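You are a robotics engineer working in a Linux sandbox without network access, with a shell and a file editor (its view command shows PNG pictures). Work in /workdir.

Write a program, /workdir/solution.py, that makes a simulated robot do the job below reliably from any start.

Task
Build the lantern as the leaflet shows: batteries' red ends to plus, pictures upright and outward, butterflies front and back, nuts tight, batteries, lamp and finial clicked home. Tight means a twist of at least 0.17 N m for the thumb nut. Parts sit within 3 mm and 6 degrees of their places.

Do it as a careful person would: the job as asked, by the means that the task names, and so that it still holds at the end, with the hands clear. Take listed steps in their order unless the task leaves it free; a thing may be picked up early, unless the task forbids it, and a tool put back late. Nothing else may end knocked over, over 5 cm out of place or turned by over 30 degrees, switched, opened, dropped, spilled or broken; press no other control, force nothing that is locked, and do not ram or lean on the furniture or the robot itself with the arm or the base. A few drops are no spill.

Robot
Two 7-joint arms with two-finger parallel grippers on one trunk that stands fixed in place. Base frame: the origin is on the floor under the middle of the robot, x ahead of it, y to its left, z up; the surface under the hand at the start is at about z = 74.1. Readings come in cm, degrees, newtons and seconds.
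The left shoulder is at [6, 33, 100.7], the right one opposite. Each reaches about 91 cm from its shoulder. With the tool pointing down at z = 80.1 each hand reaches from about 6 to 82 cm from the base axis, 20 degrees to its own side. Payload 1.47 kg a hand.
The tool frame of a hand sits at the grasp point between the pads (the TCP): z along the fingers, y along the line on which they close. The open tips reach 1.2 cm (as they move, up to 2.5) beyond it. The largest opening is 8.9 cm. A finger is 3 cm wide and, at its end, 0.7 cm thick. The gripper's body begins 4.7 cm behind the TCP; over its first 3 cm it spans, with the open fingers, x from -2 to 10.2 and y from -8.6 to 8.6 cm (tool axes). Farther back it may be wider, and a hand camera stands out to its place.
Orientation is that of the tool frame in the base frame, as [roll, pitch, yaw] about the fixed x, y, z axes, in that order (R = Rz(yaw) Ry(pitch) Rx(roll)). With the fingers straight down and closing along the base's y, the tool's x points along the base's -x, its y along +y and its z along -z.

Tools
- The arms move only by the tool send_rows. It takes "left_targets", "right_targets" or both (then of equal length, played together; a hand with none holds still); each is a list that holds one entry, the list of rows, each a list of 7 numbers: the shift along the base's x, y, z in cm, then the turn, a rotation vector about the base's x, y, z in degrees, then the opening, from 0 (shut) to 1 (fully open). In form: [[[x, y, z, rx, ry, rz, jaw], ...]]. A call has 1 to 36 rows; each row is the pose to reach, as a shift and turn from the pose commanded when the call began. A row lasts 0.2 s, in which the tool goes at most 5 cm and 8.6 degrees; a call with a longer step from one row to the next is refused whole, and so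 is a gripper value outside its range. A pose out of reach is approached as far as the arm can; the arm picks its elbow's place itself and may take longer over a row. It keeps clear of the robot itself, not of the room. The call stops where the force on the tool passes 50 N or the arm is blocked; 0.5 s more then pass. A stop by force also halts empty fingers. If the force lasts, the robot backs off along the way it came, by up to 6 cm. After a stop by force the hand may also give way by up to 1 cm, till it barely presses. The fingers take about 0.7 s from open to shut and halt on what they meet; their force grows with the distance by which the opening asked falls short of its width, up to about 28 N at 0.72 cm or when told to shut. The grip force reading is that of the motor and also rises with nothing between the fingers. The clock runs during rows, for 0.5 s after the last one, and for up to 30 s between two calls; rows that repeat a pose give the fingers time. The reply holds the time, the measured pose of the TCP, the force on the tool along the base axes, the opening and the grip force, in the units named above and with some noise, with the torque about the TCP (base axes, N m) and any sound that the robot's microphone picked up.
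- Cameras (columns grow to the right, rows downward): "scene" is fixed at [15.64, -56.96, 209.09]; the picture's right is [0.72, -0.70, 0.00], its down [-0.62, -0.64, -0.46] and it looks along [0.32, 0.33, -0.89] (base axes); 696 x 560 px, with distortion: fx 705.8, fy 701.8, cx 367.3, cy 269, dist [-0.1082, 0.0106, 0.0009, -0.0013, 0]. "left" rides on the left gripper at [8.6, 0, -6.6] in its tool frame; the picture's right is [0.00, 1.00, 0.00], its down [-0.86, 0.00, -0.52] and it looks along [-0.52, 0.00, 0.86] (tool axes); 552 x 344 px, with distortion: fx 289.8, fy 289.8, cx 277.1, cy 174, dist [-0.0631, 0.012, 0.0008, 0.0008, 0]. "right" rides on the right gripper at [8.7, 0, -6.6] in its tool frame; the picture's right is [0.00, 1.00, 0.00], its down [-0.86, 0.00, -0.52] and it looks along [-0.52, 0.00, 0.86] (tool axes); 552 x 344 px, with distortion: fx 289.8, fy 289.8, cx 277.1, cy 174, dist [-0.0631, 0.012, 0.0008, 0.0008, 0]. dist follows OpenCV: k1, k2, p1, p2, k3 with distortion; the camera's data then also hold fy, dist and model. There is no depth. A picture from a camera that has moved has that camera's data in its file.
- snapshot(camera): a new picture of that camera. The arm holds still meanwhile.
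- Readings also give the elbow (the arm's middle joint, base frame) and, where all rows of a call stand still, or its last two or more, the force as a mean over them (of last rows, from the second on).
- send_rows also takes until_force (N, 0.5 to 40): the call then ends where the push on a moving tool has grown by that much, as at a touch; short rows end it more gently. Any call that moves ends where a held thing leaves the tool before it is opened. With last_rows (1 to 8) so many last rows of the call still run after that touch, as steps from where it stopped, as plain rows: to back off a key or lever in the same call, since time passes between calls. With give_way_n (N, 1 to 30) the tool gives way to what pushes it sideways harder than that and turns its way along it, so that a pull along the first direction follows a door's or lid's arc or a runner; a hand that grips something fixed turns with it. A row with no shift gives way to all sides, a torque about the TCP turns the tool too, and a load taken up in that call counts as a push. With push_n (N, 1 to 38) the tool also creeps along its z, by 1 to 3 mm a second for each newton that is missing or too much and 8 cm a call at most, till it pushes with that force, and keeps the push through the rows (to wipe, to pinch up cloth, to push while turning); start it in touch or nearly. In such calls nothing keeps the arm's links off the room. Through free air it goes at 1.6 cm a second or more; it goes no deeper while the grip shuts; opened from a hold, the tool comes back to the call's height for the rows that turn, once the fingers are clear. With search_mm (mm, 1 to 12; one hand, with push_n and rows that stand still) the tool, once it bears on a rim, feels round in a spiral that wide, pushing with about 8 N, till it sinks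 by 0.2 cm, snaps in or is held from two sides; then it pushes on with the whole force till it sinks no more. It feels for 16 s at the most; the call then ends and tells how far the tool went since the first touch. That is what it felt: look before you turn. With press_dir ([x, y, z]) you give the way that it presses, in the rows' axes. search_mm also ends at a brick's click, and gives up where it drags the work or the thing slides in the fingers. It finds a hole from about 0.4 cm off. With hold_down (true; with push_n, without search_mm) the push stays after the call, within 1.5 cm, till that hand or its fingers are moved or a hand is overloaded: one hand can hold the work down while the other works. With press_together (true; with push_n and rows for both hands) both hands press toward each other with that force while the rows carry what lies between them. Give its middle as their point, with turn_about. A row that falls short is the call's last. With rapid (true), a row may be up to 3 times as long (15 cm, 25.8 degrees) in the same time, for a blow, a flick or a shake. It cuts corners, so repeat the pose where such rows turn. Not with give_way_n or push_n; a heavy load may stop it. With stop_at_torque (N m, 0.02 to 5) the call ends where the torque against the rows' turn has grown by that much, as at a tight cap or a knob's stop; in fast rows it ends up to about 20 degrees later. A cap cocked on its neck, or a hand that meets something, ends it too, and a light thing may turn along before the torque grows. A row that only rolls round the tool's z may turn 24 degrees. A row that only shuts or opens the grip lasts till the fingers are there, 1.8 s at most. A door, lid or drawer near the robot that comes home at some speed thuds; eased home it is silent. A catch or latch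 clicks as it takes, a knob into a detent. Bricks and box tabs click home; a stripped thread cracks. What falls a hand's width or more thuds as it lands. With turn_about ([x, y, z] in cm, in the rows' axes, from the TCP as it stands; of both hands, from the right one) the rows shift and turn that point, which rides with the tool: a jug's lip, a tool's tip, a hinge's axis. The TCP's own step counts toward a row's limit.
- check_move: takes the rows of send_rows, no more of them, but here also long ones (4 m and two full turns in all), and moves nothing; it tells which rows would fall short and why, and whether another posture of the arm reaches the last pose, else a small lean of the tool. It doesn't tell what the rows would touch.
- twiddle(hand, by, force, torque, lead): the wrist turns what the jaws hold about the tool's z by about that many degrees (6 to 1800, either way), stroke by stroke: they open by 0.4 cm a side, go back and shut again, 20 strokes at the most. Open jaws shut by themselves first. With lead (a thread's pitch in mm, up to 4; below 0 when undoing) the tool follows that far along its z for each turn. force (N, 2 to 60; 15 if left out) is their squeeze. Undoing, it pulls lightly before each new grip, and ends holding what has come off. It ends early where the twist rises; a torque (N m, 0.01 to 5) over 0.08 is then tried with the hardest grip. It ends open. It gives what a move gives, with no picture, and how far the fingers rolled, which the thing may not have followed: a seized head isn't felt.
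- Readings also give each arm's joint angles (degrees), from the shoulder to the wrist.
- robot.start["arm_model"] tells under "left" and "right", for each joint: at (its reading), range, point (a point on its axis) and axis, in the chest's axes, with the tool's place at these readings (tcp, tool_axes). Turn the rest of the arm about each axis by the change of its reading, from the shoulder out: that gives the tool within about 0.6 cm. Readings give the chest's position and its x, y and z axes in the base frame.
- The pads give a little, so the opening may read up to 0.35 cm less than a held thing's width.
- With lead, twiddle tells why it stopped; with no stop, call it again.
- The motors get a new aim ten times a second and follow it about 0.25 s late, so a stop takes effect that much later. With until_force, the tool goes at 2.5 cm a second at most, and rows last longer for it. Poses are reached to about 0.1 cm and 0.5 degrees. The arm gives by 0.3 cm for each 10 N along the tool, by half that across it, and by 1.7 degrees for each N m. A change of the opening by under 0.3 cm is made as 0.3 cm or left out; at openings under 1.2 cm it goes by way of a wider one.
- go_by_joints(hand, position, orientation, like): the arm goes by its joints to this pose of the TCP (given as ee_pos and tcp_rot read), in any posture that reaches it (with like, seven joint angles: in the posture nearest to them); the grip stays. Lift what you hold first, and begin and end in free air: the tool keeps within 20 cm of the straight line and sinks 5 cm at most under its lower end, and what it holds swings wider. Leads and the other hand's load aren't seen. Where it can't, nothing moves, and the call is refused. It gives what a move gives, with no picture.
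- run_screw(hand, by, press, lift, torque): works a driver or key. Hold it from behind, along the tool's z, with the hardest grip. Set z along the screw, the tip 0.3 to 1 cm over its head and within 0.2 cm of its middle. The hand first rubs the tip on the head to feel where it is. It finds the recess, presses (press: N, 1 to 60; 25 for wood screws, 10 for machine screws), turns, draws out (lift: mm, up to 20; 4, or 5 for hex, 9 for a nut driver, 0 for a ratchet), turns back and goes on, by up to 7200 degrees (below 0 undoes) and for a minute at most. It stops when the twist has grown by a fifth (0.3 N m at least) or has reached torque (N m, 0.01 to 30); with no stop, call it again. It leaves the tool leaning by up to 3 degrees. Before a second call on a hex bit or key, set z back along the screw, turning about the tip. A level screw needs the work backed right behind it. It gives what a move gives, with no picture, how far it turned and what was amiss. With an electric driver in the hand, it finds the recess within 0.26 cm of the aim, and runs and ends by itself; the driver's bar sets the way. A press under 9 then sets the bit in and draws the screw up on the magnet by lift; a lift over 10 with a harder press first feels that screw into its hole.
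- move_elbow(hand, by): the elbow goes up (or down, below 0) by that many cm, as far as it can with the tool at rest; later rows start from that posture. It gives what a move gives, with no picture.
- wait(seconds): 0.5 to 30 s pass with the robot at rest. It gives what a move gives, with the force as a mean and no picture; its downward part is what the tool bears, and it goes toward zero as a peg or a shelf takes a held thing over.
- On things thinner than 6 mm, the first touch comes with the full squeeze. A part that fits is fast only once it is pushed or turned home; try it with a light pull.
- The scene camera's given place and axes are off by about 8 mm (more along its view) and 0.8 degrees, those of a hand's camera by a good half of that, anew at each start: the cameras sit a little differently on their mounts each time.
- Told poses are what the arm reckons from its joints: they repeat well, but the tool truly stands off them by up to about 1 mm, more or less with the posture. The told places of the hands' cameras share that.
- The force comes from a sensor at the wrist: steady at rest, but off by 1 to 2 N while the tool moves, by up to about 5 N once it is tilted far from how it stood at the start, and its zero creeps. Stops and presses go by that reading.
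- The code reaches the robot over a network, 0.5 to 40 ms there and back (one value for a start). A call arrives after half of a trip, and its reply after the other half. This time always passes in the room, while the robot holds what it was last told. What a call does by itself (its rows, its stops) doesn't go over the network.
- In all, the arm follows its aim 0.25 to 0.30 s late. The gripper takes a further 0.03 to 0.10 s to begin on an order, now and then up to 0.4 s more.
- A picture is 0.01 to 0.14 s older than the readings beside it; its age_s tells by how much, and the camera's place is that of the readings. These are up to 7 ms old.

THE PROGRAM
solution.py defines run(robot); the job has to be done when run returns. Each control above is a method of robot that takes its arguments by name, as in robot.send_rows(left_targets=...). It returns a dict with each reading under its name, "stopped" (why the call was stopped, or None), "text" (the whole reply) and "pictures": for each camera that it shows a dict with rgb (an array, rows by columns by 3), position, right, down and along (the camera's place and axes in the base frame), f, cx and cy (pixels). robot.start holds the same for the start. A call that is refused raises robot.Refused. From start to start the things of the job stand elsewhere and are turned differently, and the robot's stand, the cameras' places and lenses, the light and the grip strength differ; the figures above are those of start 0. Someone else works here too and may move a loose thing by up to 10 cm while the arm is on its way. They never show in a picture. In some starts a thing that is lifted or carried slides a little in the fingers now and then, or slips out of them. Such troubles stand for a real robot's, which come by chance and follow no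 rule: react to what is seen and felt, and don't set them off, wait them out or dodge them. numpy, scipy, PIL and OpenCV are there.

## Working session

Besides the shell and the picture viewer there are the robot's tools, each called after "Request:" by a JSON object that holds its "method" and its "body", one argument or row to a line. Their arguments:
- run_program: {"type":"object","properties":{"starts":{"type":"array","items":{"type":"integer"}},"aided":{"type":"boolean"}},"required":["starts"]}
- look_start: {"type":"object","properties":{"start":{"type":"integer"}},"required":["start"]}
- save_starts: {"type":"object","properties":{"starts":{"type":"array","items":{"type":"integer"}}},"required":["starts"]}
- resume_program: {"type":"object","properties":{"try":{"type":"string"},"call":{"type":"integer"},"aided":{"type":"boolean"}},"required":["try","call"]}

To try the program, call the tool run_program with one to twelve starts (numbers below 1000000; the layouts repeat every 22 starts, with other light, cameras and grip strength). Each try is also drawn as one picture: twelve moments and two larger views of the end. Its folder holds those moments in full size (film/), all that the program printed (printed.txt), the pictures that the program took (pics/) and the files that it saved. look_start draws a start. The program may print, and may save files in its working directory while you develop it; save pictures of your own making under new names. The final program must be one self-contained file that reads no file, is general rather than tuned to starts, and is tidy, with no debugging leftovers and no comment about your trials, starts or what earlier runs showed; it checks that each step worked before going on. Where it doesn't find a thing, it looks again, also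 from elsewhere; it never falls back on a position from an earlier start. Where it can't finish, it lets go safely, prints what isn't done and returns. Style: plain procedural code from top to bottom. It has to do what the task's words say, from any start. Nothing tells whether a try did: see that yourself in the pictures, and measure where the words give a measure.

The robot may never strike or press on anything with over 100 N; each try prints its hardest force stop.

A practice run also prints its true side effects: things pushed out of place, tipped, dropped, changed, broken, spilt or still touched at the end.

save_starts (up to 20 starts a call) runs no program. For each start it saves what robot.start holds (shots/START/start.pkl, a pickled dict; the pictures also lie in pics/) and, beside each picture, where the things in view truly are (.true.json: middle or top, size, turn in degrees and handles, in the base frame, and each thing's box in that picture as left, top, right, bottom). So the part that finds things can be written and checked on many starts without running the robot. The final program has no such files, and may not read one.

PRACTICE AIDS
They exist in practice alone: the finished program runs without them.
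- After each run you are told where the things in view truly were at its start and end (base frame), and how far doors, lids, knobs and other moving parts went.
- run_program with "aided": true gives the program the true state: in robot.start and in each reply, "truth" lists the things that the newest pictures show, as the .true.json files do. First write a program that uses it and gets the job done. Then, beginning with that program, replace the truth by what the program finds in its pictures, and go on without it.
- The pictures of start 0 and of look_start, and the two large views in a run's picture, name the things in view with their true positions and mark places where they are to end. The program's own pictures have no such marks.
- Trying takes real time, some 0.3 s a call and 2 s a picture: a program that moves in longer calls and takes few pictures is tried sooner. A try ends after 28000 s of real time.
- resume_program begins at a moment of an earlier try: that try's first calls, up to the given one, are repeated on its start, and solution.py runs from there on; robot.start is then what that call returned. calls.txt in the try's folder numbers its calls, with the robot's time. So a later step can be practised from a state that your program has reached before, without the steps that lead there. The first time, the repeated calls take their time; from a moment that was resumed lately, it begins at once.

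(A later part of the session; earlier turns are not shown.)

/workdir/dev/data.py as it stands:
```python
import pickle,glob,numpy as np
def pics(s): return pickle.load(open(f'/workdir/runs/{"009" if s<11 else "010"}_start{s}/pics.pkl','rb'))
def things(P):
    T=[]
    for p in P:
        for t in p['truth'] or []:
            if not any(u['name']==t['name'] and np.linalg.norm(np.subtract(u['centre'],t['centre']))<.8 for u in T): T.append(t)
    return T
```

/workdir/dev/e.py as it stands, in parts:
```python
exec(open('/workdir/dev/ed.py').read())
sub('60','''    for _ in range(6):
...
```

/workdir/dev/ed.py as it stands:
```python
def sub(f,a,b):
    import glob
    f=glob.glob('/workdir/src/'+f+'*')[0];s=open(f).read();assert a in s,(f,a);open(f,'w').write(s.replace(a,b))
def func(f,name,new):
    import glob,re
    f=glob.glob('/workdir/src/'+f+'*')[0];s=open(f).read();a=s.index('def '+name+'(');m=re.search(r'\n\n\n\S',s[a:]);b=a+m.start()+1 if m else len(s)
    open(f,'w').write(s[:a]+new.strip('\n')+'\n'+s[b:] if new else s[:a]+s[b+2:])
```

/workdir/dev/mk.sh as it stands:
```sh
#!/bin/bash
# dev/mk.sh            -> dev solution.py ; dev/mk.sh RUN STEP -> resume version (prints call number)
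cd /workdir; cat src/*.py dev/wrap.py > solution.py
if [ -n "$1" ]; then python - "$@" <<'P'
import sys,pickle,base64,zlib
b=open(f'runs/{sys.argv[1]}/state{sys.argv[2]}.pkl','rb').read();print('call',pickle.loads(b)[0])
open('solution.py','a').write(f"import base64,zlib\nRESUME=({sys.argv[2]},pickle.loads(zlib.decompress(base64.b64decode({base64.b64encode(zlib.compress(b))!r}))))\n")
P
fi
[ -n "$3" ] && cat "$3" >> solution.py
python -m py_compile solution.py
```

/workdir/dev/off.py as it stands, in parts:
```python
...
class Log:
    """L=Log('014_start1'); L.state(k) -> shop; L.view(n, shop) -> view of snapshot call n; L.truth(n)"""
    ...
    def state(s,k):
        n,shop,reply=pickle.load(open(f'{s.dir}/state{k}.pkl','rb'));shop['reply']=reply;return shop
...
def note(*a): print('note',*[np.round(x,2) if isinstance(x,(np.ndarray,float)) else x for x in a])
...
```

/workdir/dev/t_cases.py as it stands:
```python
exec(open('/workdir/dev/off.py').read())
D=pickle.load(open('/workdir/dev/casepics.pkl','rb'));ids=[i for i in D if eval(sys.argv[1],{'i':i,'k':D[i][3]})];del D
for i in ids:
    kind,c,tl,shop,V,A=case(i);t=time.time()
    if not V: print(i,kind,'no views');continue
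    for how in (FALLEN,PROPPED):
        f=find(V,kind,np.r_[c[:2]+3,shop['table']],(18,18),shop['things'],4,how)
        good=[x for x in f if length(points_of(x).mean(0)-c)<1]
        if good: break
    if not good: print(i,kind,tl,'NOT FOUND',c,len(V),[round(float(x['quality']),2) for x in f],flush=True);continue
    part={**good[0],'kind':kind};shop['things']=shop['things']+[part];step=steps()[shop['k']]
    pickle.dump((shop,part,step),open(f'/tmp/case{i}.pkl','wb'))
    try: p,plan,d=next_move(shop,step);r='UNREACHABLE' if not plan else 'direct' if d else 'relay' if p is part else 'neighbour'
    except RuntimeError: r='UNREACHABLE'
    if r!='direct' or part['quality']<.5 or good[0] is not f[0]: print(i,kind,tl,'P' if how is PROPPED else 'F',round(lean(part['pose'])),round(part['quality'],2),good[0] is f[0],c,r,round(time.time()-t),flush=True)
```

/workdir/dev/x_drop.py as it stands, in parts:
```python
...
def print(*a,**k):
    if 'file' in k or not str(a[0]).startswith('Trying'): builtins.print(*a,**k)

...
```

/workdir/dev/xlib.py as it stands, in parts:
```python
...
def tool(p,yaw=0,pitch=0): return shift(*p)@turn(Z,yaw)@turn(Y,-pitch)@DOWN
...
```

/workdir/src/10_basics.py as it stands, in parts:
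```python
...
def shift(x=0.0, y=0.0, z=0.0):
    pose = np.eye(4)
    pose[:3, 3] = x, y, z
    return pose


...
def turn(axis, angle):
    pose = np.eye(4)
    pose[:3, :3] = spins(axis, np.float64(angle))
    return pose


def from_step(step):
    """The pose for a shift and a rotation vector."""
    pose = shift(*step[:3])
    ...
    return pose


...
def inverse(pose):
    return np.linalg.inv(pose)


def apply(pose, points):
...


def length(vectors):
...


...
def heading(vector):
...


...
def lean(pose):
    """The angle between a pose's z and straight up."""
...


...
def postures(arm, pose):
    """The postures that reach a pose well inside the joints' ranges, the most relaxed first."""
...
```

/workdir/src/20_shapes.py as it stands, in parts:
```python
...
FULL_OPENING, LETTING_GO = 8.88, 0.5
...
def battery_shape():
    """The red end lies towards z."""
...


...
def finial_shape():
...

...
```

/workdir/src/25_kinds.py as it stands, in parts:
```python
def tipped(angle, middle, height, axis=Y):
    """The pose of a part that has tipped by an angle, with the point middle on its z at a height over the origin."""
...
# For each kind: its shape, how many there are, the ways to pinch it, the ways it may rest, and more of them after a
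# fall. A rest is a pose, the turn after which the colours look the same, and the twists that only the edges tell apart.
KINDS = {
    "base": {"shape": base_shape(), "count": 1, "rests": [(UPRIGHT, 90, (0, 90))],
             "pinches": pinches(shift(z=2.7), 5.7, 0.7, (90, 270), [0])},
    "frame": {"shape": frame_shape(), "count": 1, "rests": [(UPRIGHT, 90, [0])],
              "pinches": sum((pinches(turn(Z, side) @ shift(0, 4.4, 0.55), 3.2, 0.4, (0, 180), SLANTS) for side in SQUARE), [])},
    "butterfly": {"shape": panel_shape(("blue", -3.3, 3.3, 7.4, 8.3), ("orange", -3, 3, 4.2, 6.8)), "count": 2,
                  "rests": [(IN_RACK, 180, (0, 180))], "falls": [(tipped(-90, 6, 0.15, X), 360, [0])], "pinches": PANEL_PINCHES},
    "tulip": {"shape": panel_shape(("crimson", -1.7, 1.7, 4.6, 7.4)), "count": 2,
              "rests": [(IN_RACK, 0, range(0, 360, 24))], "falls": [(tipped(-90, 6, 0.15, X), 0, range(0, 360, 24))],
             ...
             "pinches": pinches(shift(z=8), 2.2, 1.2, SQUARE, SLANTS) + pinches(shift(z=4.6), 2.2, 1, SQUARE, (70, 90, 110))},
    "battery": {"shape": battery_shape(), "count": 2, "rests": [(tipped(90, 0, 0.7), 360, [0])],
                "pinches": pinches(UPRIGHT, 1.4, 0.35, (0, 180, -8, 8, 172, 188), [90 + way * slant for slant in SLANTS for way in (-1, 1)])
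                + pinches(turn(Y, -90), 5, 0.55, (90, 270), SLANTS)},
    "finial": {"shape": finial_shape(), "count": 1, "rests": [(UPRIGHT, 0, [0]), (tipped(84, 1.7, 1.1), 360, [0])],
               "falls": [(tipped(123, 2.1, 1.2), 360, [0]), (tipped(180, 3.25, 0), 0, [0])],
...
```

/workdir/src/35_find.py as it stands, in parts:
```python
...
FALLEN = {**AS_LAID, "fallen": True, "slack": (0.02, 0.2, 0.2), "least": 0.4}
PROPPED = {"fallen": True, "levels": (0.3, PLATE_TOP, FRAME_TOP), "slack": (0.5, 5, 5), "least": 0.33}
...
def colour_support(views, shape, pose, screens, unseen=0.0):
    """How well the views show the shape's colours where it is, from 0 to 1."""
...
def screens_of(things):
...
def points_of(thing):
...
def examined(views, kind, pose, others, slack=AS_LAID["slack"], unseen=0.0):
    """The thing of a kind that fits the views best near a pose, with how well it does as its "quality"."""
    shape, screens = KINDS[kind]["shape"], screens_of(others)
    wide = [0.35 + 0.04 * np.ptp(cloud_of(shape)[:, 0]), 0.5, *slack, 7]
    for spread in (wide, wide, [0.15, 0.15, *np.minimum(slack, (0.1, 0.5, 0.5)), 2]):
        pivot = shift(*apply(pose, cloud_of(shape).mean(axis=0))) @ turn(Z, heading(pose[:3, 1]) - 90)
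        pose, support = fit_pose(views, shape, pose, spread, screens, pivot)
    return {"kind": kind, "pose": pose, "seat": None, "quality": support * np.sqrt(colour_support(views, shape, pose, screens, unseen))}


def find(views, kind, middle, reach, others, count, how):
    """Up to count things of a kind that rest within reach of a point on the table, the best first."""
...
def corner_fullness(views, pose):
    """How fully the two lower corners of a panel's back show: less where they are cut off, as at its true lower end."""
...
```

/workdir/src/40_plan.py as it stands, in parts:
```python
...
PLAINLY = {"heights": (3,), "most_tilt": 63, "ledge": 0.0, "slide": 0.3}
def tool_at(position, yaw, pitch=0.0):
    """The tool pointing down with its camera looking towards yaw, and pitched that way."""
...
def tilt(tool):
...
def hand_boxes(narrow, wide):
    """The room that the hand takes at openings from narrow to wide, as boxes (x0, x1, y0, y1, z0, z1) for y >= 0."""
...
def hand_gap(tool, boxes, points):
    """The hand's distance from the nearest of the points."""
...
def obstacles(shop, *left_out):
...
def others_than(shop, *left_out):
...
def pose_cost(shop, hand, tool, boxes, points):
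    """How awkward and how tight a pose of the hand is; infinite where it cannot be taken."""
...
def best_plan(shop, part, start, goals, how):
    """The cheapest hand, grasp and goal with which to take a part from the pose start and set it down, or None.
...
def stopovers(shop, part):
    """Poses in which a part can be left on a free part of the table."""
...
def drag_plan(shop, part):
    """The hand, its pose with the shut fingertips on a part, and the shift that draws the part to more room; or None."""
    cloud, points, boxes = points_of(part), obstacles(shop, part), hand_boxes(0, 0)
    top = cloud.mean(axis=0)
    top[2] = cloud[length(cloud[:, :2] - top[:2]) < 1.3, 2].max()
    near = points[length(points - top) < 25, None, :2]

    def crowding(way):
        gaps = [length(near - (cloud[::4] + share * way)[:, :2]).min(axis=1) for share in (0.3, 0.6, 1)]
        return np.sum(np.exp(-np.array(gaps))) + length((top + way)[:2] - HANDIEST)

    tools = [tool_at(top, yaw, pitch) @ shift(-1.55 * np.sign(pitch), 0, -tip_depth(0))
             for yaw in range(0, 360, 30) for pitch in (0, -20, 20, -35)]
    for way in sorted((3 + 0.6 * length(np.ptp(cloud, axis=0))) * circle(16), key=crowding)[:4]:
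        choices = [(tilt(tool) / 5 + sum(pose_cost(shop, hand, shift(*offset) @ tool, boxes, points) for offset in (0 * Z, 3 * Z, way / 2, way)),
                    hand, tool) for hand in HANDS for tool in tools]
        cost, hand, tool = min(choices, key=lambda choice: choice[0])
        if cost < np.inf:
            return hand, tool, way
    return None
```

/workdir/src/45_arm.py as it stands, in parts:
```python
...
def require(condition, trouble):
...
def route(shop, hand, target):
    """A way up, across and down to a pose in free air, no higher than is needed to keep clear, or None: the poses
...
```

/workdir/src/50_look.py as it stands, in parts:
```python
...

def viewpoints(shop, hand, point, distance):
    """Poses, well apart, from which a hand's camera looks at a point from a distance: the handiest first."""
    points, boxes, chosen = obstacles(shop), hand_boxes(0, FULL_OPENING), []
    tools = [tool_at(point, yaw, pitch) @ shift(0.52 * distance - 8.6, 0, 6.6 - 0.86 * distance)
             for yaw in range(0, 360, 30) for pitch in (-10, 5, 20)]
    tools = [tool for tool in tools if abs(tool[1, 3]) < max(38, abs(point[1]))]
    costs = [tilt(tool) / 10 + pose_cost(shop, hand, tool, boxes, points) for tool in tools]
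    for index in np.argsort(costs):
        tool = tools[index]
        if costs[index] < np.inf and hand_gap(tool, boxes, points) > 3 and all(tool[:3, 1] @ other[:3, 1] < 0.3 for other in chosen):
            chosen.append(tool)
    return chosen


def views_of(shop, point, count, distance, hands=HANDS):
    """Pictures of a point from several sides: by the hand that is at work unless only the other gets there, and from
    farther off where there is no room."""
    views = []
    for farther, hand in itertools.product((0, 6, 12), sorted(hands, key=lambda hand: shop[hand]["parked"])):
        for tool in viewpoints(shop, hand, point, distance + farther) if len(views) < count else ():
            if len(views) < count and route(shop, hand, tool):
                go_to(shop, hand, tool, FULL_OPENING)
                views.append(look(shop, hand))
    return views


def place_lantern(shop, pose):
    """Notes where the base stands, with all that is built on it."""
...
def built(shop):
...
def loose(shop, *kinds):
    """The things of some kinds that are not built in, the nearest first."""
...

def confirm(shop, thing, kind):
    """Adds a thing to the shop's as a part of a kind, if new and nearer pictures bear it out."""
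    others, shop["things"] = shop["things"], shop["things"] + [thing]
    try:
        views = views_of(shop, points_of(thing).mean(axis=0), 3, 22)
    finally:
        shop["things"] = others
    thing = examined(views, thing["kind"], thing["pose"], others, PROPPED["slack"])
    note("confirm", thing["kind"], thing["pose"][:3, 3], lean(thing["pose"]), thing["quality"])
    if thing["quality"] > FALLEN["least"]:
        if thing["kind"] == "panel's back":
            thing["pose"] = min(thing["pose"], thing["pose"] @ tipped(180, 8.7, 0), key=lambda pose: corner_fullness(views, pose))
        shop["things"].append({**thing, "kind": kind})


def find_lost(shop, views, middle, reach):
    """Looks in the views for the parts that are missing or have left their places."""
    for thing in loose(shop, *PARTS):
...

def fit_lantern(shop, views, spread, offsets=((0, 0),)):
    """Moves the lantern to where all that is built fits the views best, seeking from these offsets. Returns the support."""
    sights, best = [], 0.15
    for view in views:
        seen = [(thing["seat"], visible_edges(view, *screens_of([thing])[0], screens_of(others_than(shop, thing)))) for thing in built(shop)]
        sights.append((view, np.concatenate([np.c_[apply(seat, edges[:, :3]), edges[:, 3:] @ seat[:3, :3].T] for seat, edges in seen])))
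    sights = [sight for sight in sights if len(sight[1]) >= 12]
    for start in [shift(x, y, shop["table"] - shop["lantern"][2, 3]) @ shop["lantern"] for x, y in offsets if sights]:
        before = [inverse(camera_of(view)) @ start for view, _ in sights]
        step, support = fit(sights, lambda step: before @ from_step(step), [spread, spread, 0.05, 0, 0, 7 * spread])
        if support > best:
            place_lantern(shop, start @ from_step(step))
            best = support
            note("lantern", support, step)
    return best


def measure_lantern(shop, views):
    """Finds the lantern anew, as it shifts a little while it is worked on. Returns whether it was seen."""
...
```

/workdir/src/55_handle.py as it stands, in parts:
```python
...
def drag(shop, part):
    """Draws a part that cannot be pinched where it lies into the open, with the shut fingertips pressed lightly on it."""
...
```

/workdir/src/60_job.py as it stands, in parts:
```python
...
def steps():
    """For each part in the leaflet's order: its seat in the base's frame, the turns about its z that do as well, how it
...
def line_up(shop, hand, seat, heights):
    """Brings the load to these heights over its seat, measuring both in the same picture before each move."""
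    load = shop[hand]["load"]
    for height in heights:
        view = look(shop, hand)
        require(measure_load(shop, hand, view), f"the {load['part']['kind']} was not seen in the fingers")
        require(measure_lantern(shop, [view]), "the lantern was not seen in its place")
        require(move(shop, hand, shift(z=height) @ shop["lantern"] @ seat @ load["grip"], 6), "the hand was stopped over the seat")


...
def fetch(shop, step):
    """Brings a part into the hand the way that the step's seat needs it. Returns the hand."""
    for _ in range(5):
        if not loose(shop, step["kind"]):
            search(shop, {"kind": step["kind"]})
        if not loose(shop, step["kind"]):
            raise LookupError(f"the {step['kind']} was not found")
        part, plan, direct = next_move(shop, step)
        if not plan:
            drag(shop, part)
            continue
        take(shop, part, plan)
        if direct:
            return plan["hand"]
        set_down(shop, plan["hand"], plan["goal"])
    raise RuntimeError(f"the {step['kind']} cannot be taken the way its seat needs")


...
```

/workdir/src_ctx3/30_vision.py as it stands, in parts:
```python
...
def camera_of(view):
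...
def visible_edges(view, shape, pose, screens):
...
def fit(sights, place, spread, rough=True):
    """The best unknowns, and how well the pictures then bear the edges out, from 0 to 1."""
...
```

View /workdir/view/s.png

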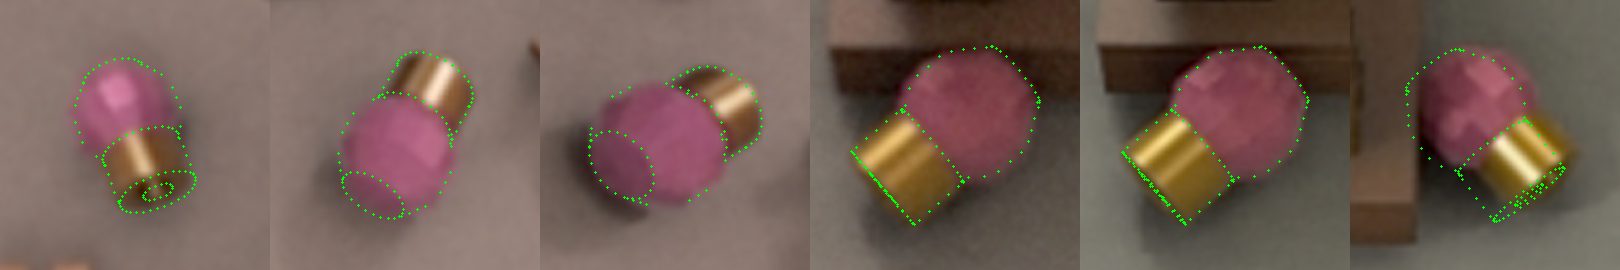

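```bash
cd /workdir && python - <<'E'
exec(open('dev/ed.py').read())
sub('25','''only the edges tell apart.
''','''only the edges tell apart.
# "clarity" is for the kinds whose edges show less well than the others'.
''')
sub('25','"shape": battery_shape(), "count": 2,','"shape": battery_shape(), "count": 2, "clarity": 0.75,')
sub('25','"shape": finial_shape(), "count": 1,','"shape": finial_shape(), "count": 1, "clarity": 0.65,')
sub('25','4.2, 6.8)), "count": 2,','4.2, 6.8)), "count": 2, "clarity": 0.85,')
sub('25','4.6, 7.4)), "count": 2,','4.6, 7.4)), "count": 2, "clarity": 0.85,')
sub('35','''    return {"kind": kind, "pose": pose, "seat": None, "quality": support * np.sqrt(colour_support(views, shape, pose, screens, unseen))}''',
'''    quality = support * np.sqrt(colour_support(views, shape, pose, screens, unseen)) / KINDS[kind].get("clarity", 1)
    return {"kind": kind, "pose": pose, "seat": None, "quality": quality}''')
func('50','viewpoints','''
def viewpoints(shop, hand, point, distance):
    """Poses from which a hand's camera looks at a point from a distance: the handiest first."""
    points, boxes = obstacles(shop), hand_boxes(0, FULL_OPENING)
    tools = [tool_at(point, yaw, pitch) @ shift(0.52 * distance - 8.6, 0, 6.6 - 0.86 * distance)
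             for yaw in range(0, 360, 30) for pitch in (-10, 5, 20)]
    tools = [tool for tool in tools if abs(tool[1, 3]) < max(38, abs(point[1])) and hand_gap(tool, boxes, points) > 3]
    costs = [tilt(tool) / 10 + pose_cost(shop, hand, tool, boxes, points) for tool in tools]
    return [tools[index] for index in np.argsort(costs) if costs[index] < np.inf]
''')
sub('50','if len(views) < count and route(shop, hand, tool):','if len(views) < count and all(tool[:3, 1] @ view["tool"][:3, 1] < 0.3 for view in views) and route(shop, hand, tool):')
func('50','confirm','''
def confirm(shop, thing, kind):
    """Adds a thing to the shop's as a part of a kind, if new and nearer pictures bear it out."""
    others, middle = shop["things"], points_of(thing).mean(axis=0)
    try:
        shop["things"] = others + [thing]
        views = views_of(shop, middle, 3, 22)
    finally:
        shop["things"] = others
    nearby = find(views, kind, np.r_[middle[:2], shop["table"]], (4, 4), others, 1, FALLEN)
    thing = max(nearby + [examined(views, thing["kind"], thing["pose"], others, PROPPED["slack"])], key=lambda seen: seen["quality"])
    note("confirm", thing["kind"], thing["pose"][:3, 3], lean(thing["pose"]), thing["quality"])
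    if thing["quality"] > FALLEN["least"]:
        if thing["kind"] == "panel's back":
            thing["pose"] = min(thing["pose"], thing["pose"] @ tipped(180, 8.7, 0), key=lambda pose: corner_fullness(views, pose))
        shop["things"].append({**thing, "kind": kind})
''')
func('50','fit_lantern','''
def lantern_sights(shop, views):
    """For each view that should show enough of them, the edges of all that is built, in the base's frame."""
    sights = []
    for view in views:
        seen = [(thing["seat"], visible_edges(view, *screens_of([thing])[0], screens_of(others_than(shop, thing)))) for thing in built(shop)]
        sights.append((view, np.concatenate([np.c_[apply(seat, edges[:, :3]), edges[:, 3:] @ seat[:3, :3].T] for seat, edges in seen])))
    return [sight for sight in sights if len(sight[1]) >= 80]


def fit_lantern(shop, views, spread, offsets=((0, 0),)):
    """Moves the lantern to where all that is built fits the views best, seeking from these offsets. Returns the support."""
    sights, best = lantern_sights(shop, views), 0.15
    for start in [shift(x, y, shop["table"] - shop["lantern"][2, 3]) @ shop["lantern"] for x, y in offsets if sights]:
        before = [inverse(camera_of(view)) @ start for view, _ in sights]
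        step, support = fit(sights, lambda step: before @ from_step(step), [spread, spread, 0.05, 0, 0, 7 * spread])
        if support > best:
            place_lantern(shop, start @ from_step(step))
            best = support
            note("lantern", support, step, len(sights[0][1]))
    return best
''')
sub('60','require(measure_lantern(shop, [view]), "the lantern','require(measure_lantern(shop, [view]) or not lantern_sights(shop, [view]), "the lantern')
sub('40','for pitch in (0, -20, 20, -35)]','for pitch in (0, -20, 20, -35, -50, -62)]')
sub('40','''    top = cloud.mean(axis=0)
''','''    if np.ptp(cloud[:, 2]) > 5:
        return None
    top = cloud.mean(axis=0)
''')
sub('40','''fingertips on a part, and the shift''','''fingertips on a low part, and the shift''')
sub('60','''        if not plan:
            drag(shop, part)''','''        if not plan or part.get("misses", 0) > 1 and drag_plan(shop, part):
            drag(shop, part)''')
E
cat > /tmp/c.py <<'E'
exec(open('/workdir/dev/off.py').read())
L=Log('024_start66');shop=L.state(1);part=loose(shop,'battery')[0];step=steps()[1]
for x,y in ((89.4,9.5),(91,9.5),(87,9.5)):
  for yaw in (-9,81):
    part['pose']=shift(x,y,shop['table'])@turn(Z,yaw)@tipped(90,0,.7);p=drag_plan(shop,part);q=best_plan(shop,part,part['pose'],[(s,0) for s in stopovers(shop,part)],PLAINLY);print(x,yaw,p and (p[0],tilt(p[1]),p[2]),q and q['cost'])
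print([ (t['kind'],t['pose'][:3,3],heading(t['pose'][:3,0])) for t in loose(shop,'rack','leaflet')]); print(re.findall(r'.*confirm batt.*',L.txt)[:2]) if (re:=__import__('re')) else 0
for pitch in (0,-20,-35,-50,-62):
    print(pitch,max(r for r in np.arange(60,100,.5) if len(postures(shop['left'],tool_at([6+r,33,76],180,pitch)))))
E
python /tmp/c.py
```

```text
89.4 -9 None None
89.4 81 None None
91 -9 None None
91 81 None None
87 -9 None None
87 81 None None
[('rack', array([73.12, -7.8 , 74.23]), np.float64(-81.88797033129957)), ('leaflet', array([ 82.8 , -25.68,  74.67]), np.float64(-85.74477595788316))]
['#112 t225 confirm battery [89.21 9.46 74.83] 91.35 0.63', '#135 t322 confirm battery [89.19 9.45 74.83] 91.19 0.69']
0 71.5
-20 79.5
-35 83.0
-50 84.0
-62 82.0
```

```bash
cd /workdir && python - <<'E'
exec(open('dev/ed.py').read())
sub('60','''        if not plan or part.get("misses", 0) > 1 and drag_plan(shop, part):''','''        misses = sum(length(points_of(part) - tool[:3, 3]).min() < 3 for tool in shop["failed"])
        if not plan or misses > 1 and drag_plan(shop, part):''')
E
dev/mk.sh; timeout 300 python dev/t_cases.py "k=='finial'"
```

```text
102 finial 123 F 84 0.57 True [35.4 -4.4 75.5] UNREACHABLE 20
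103 finial 180 F 180 0.84 True [41.5 13.1 75.4] relay 19
```

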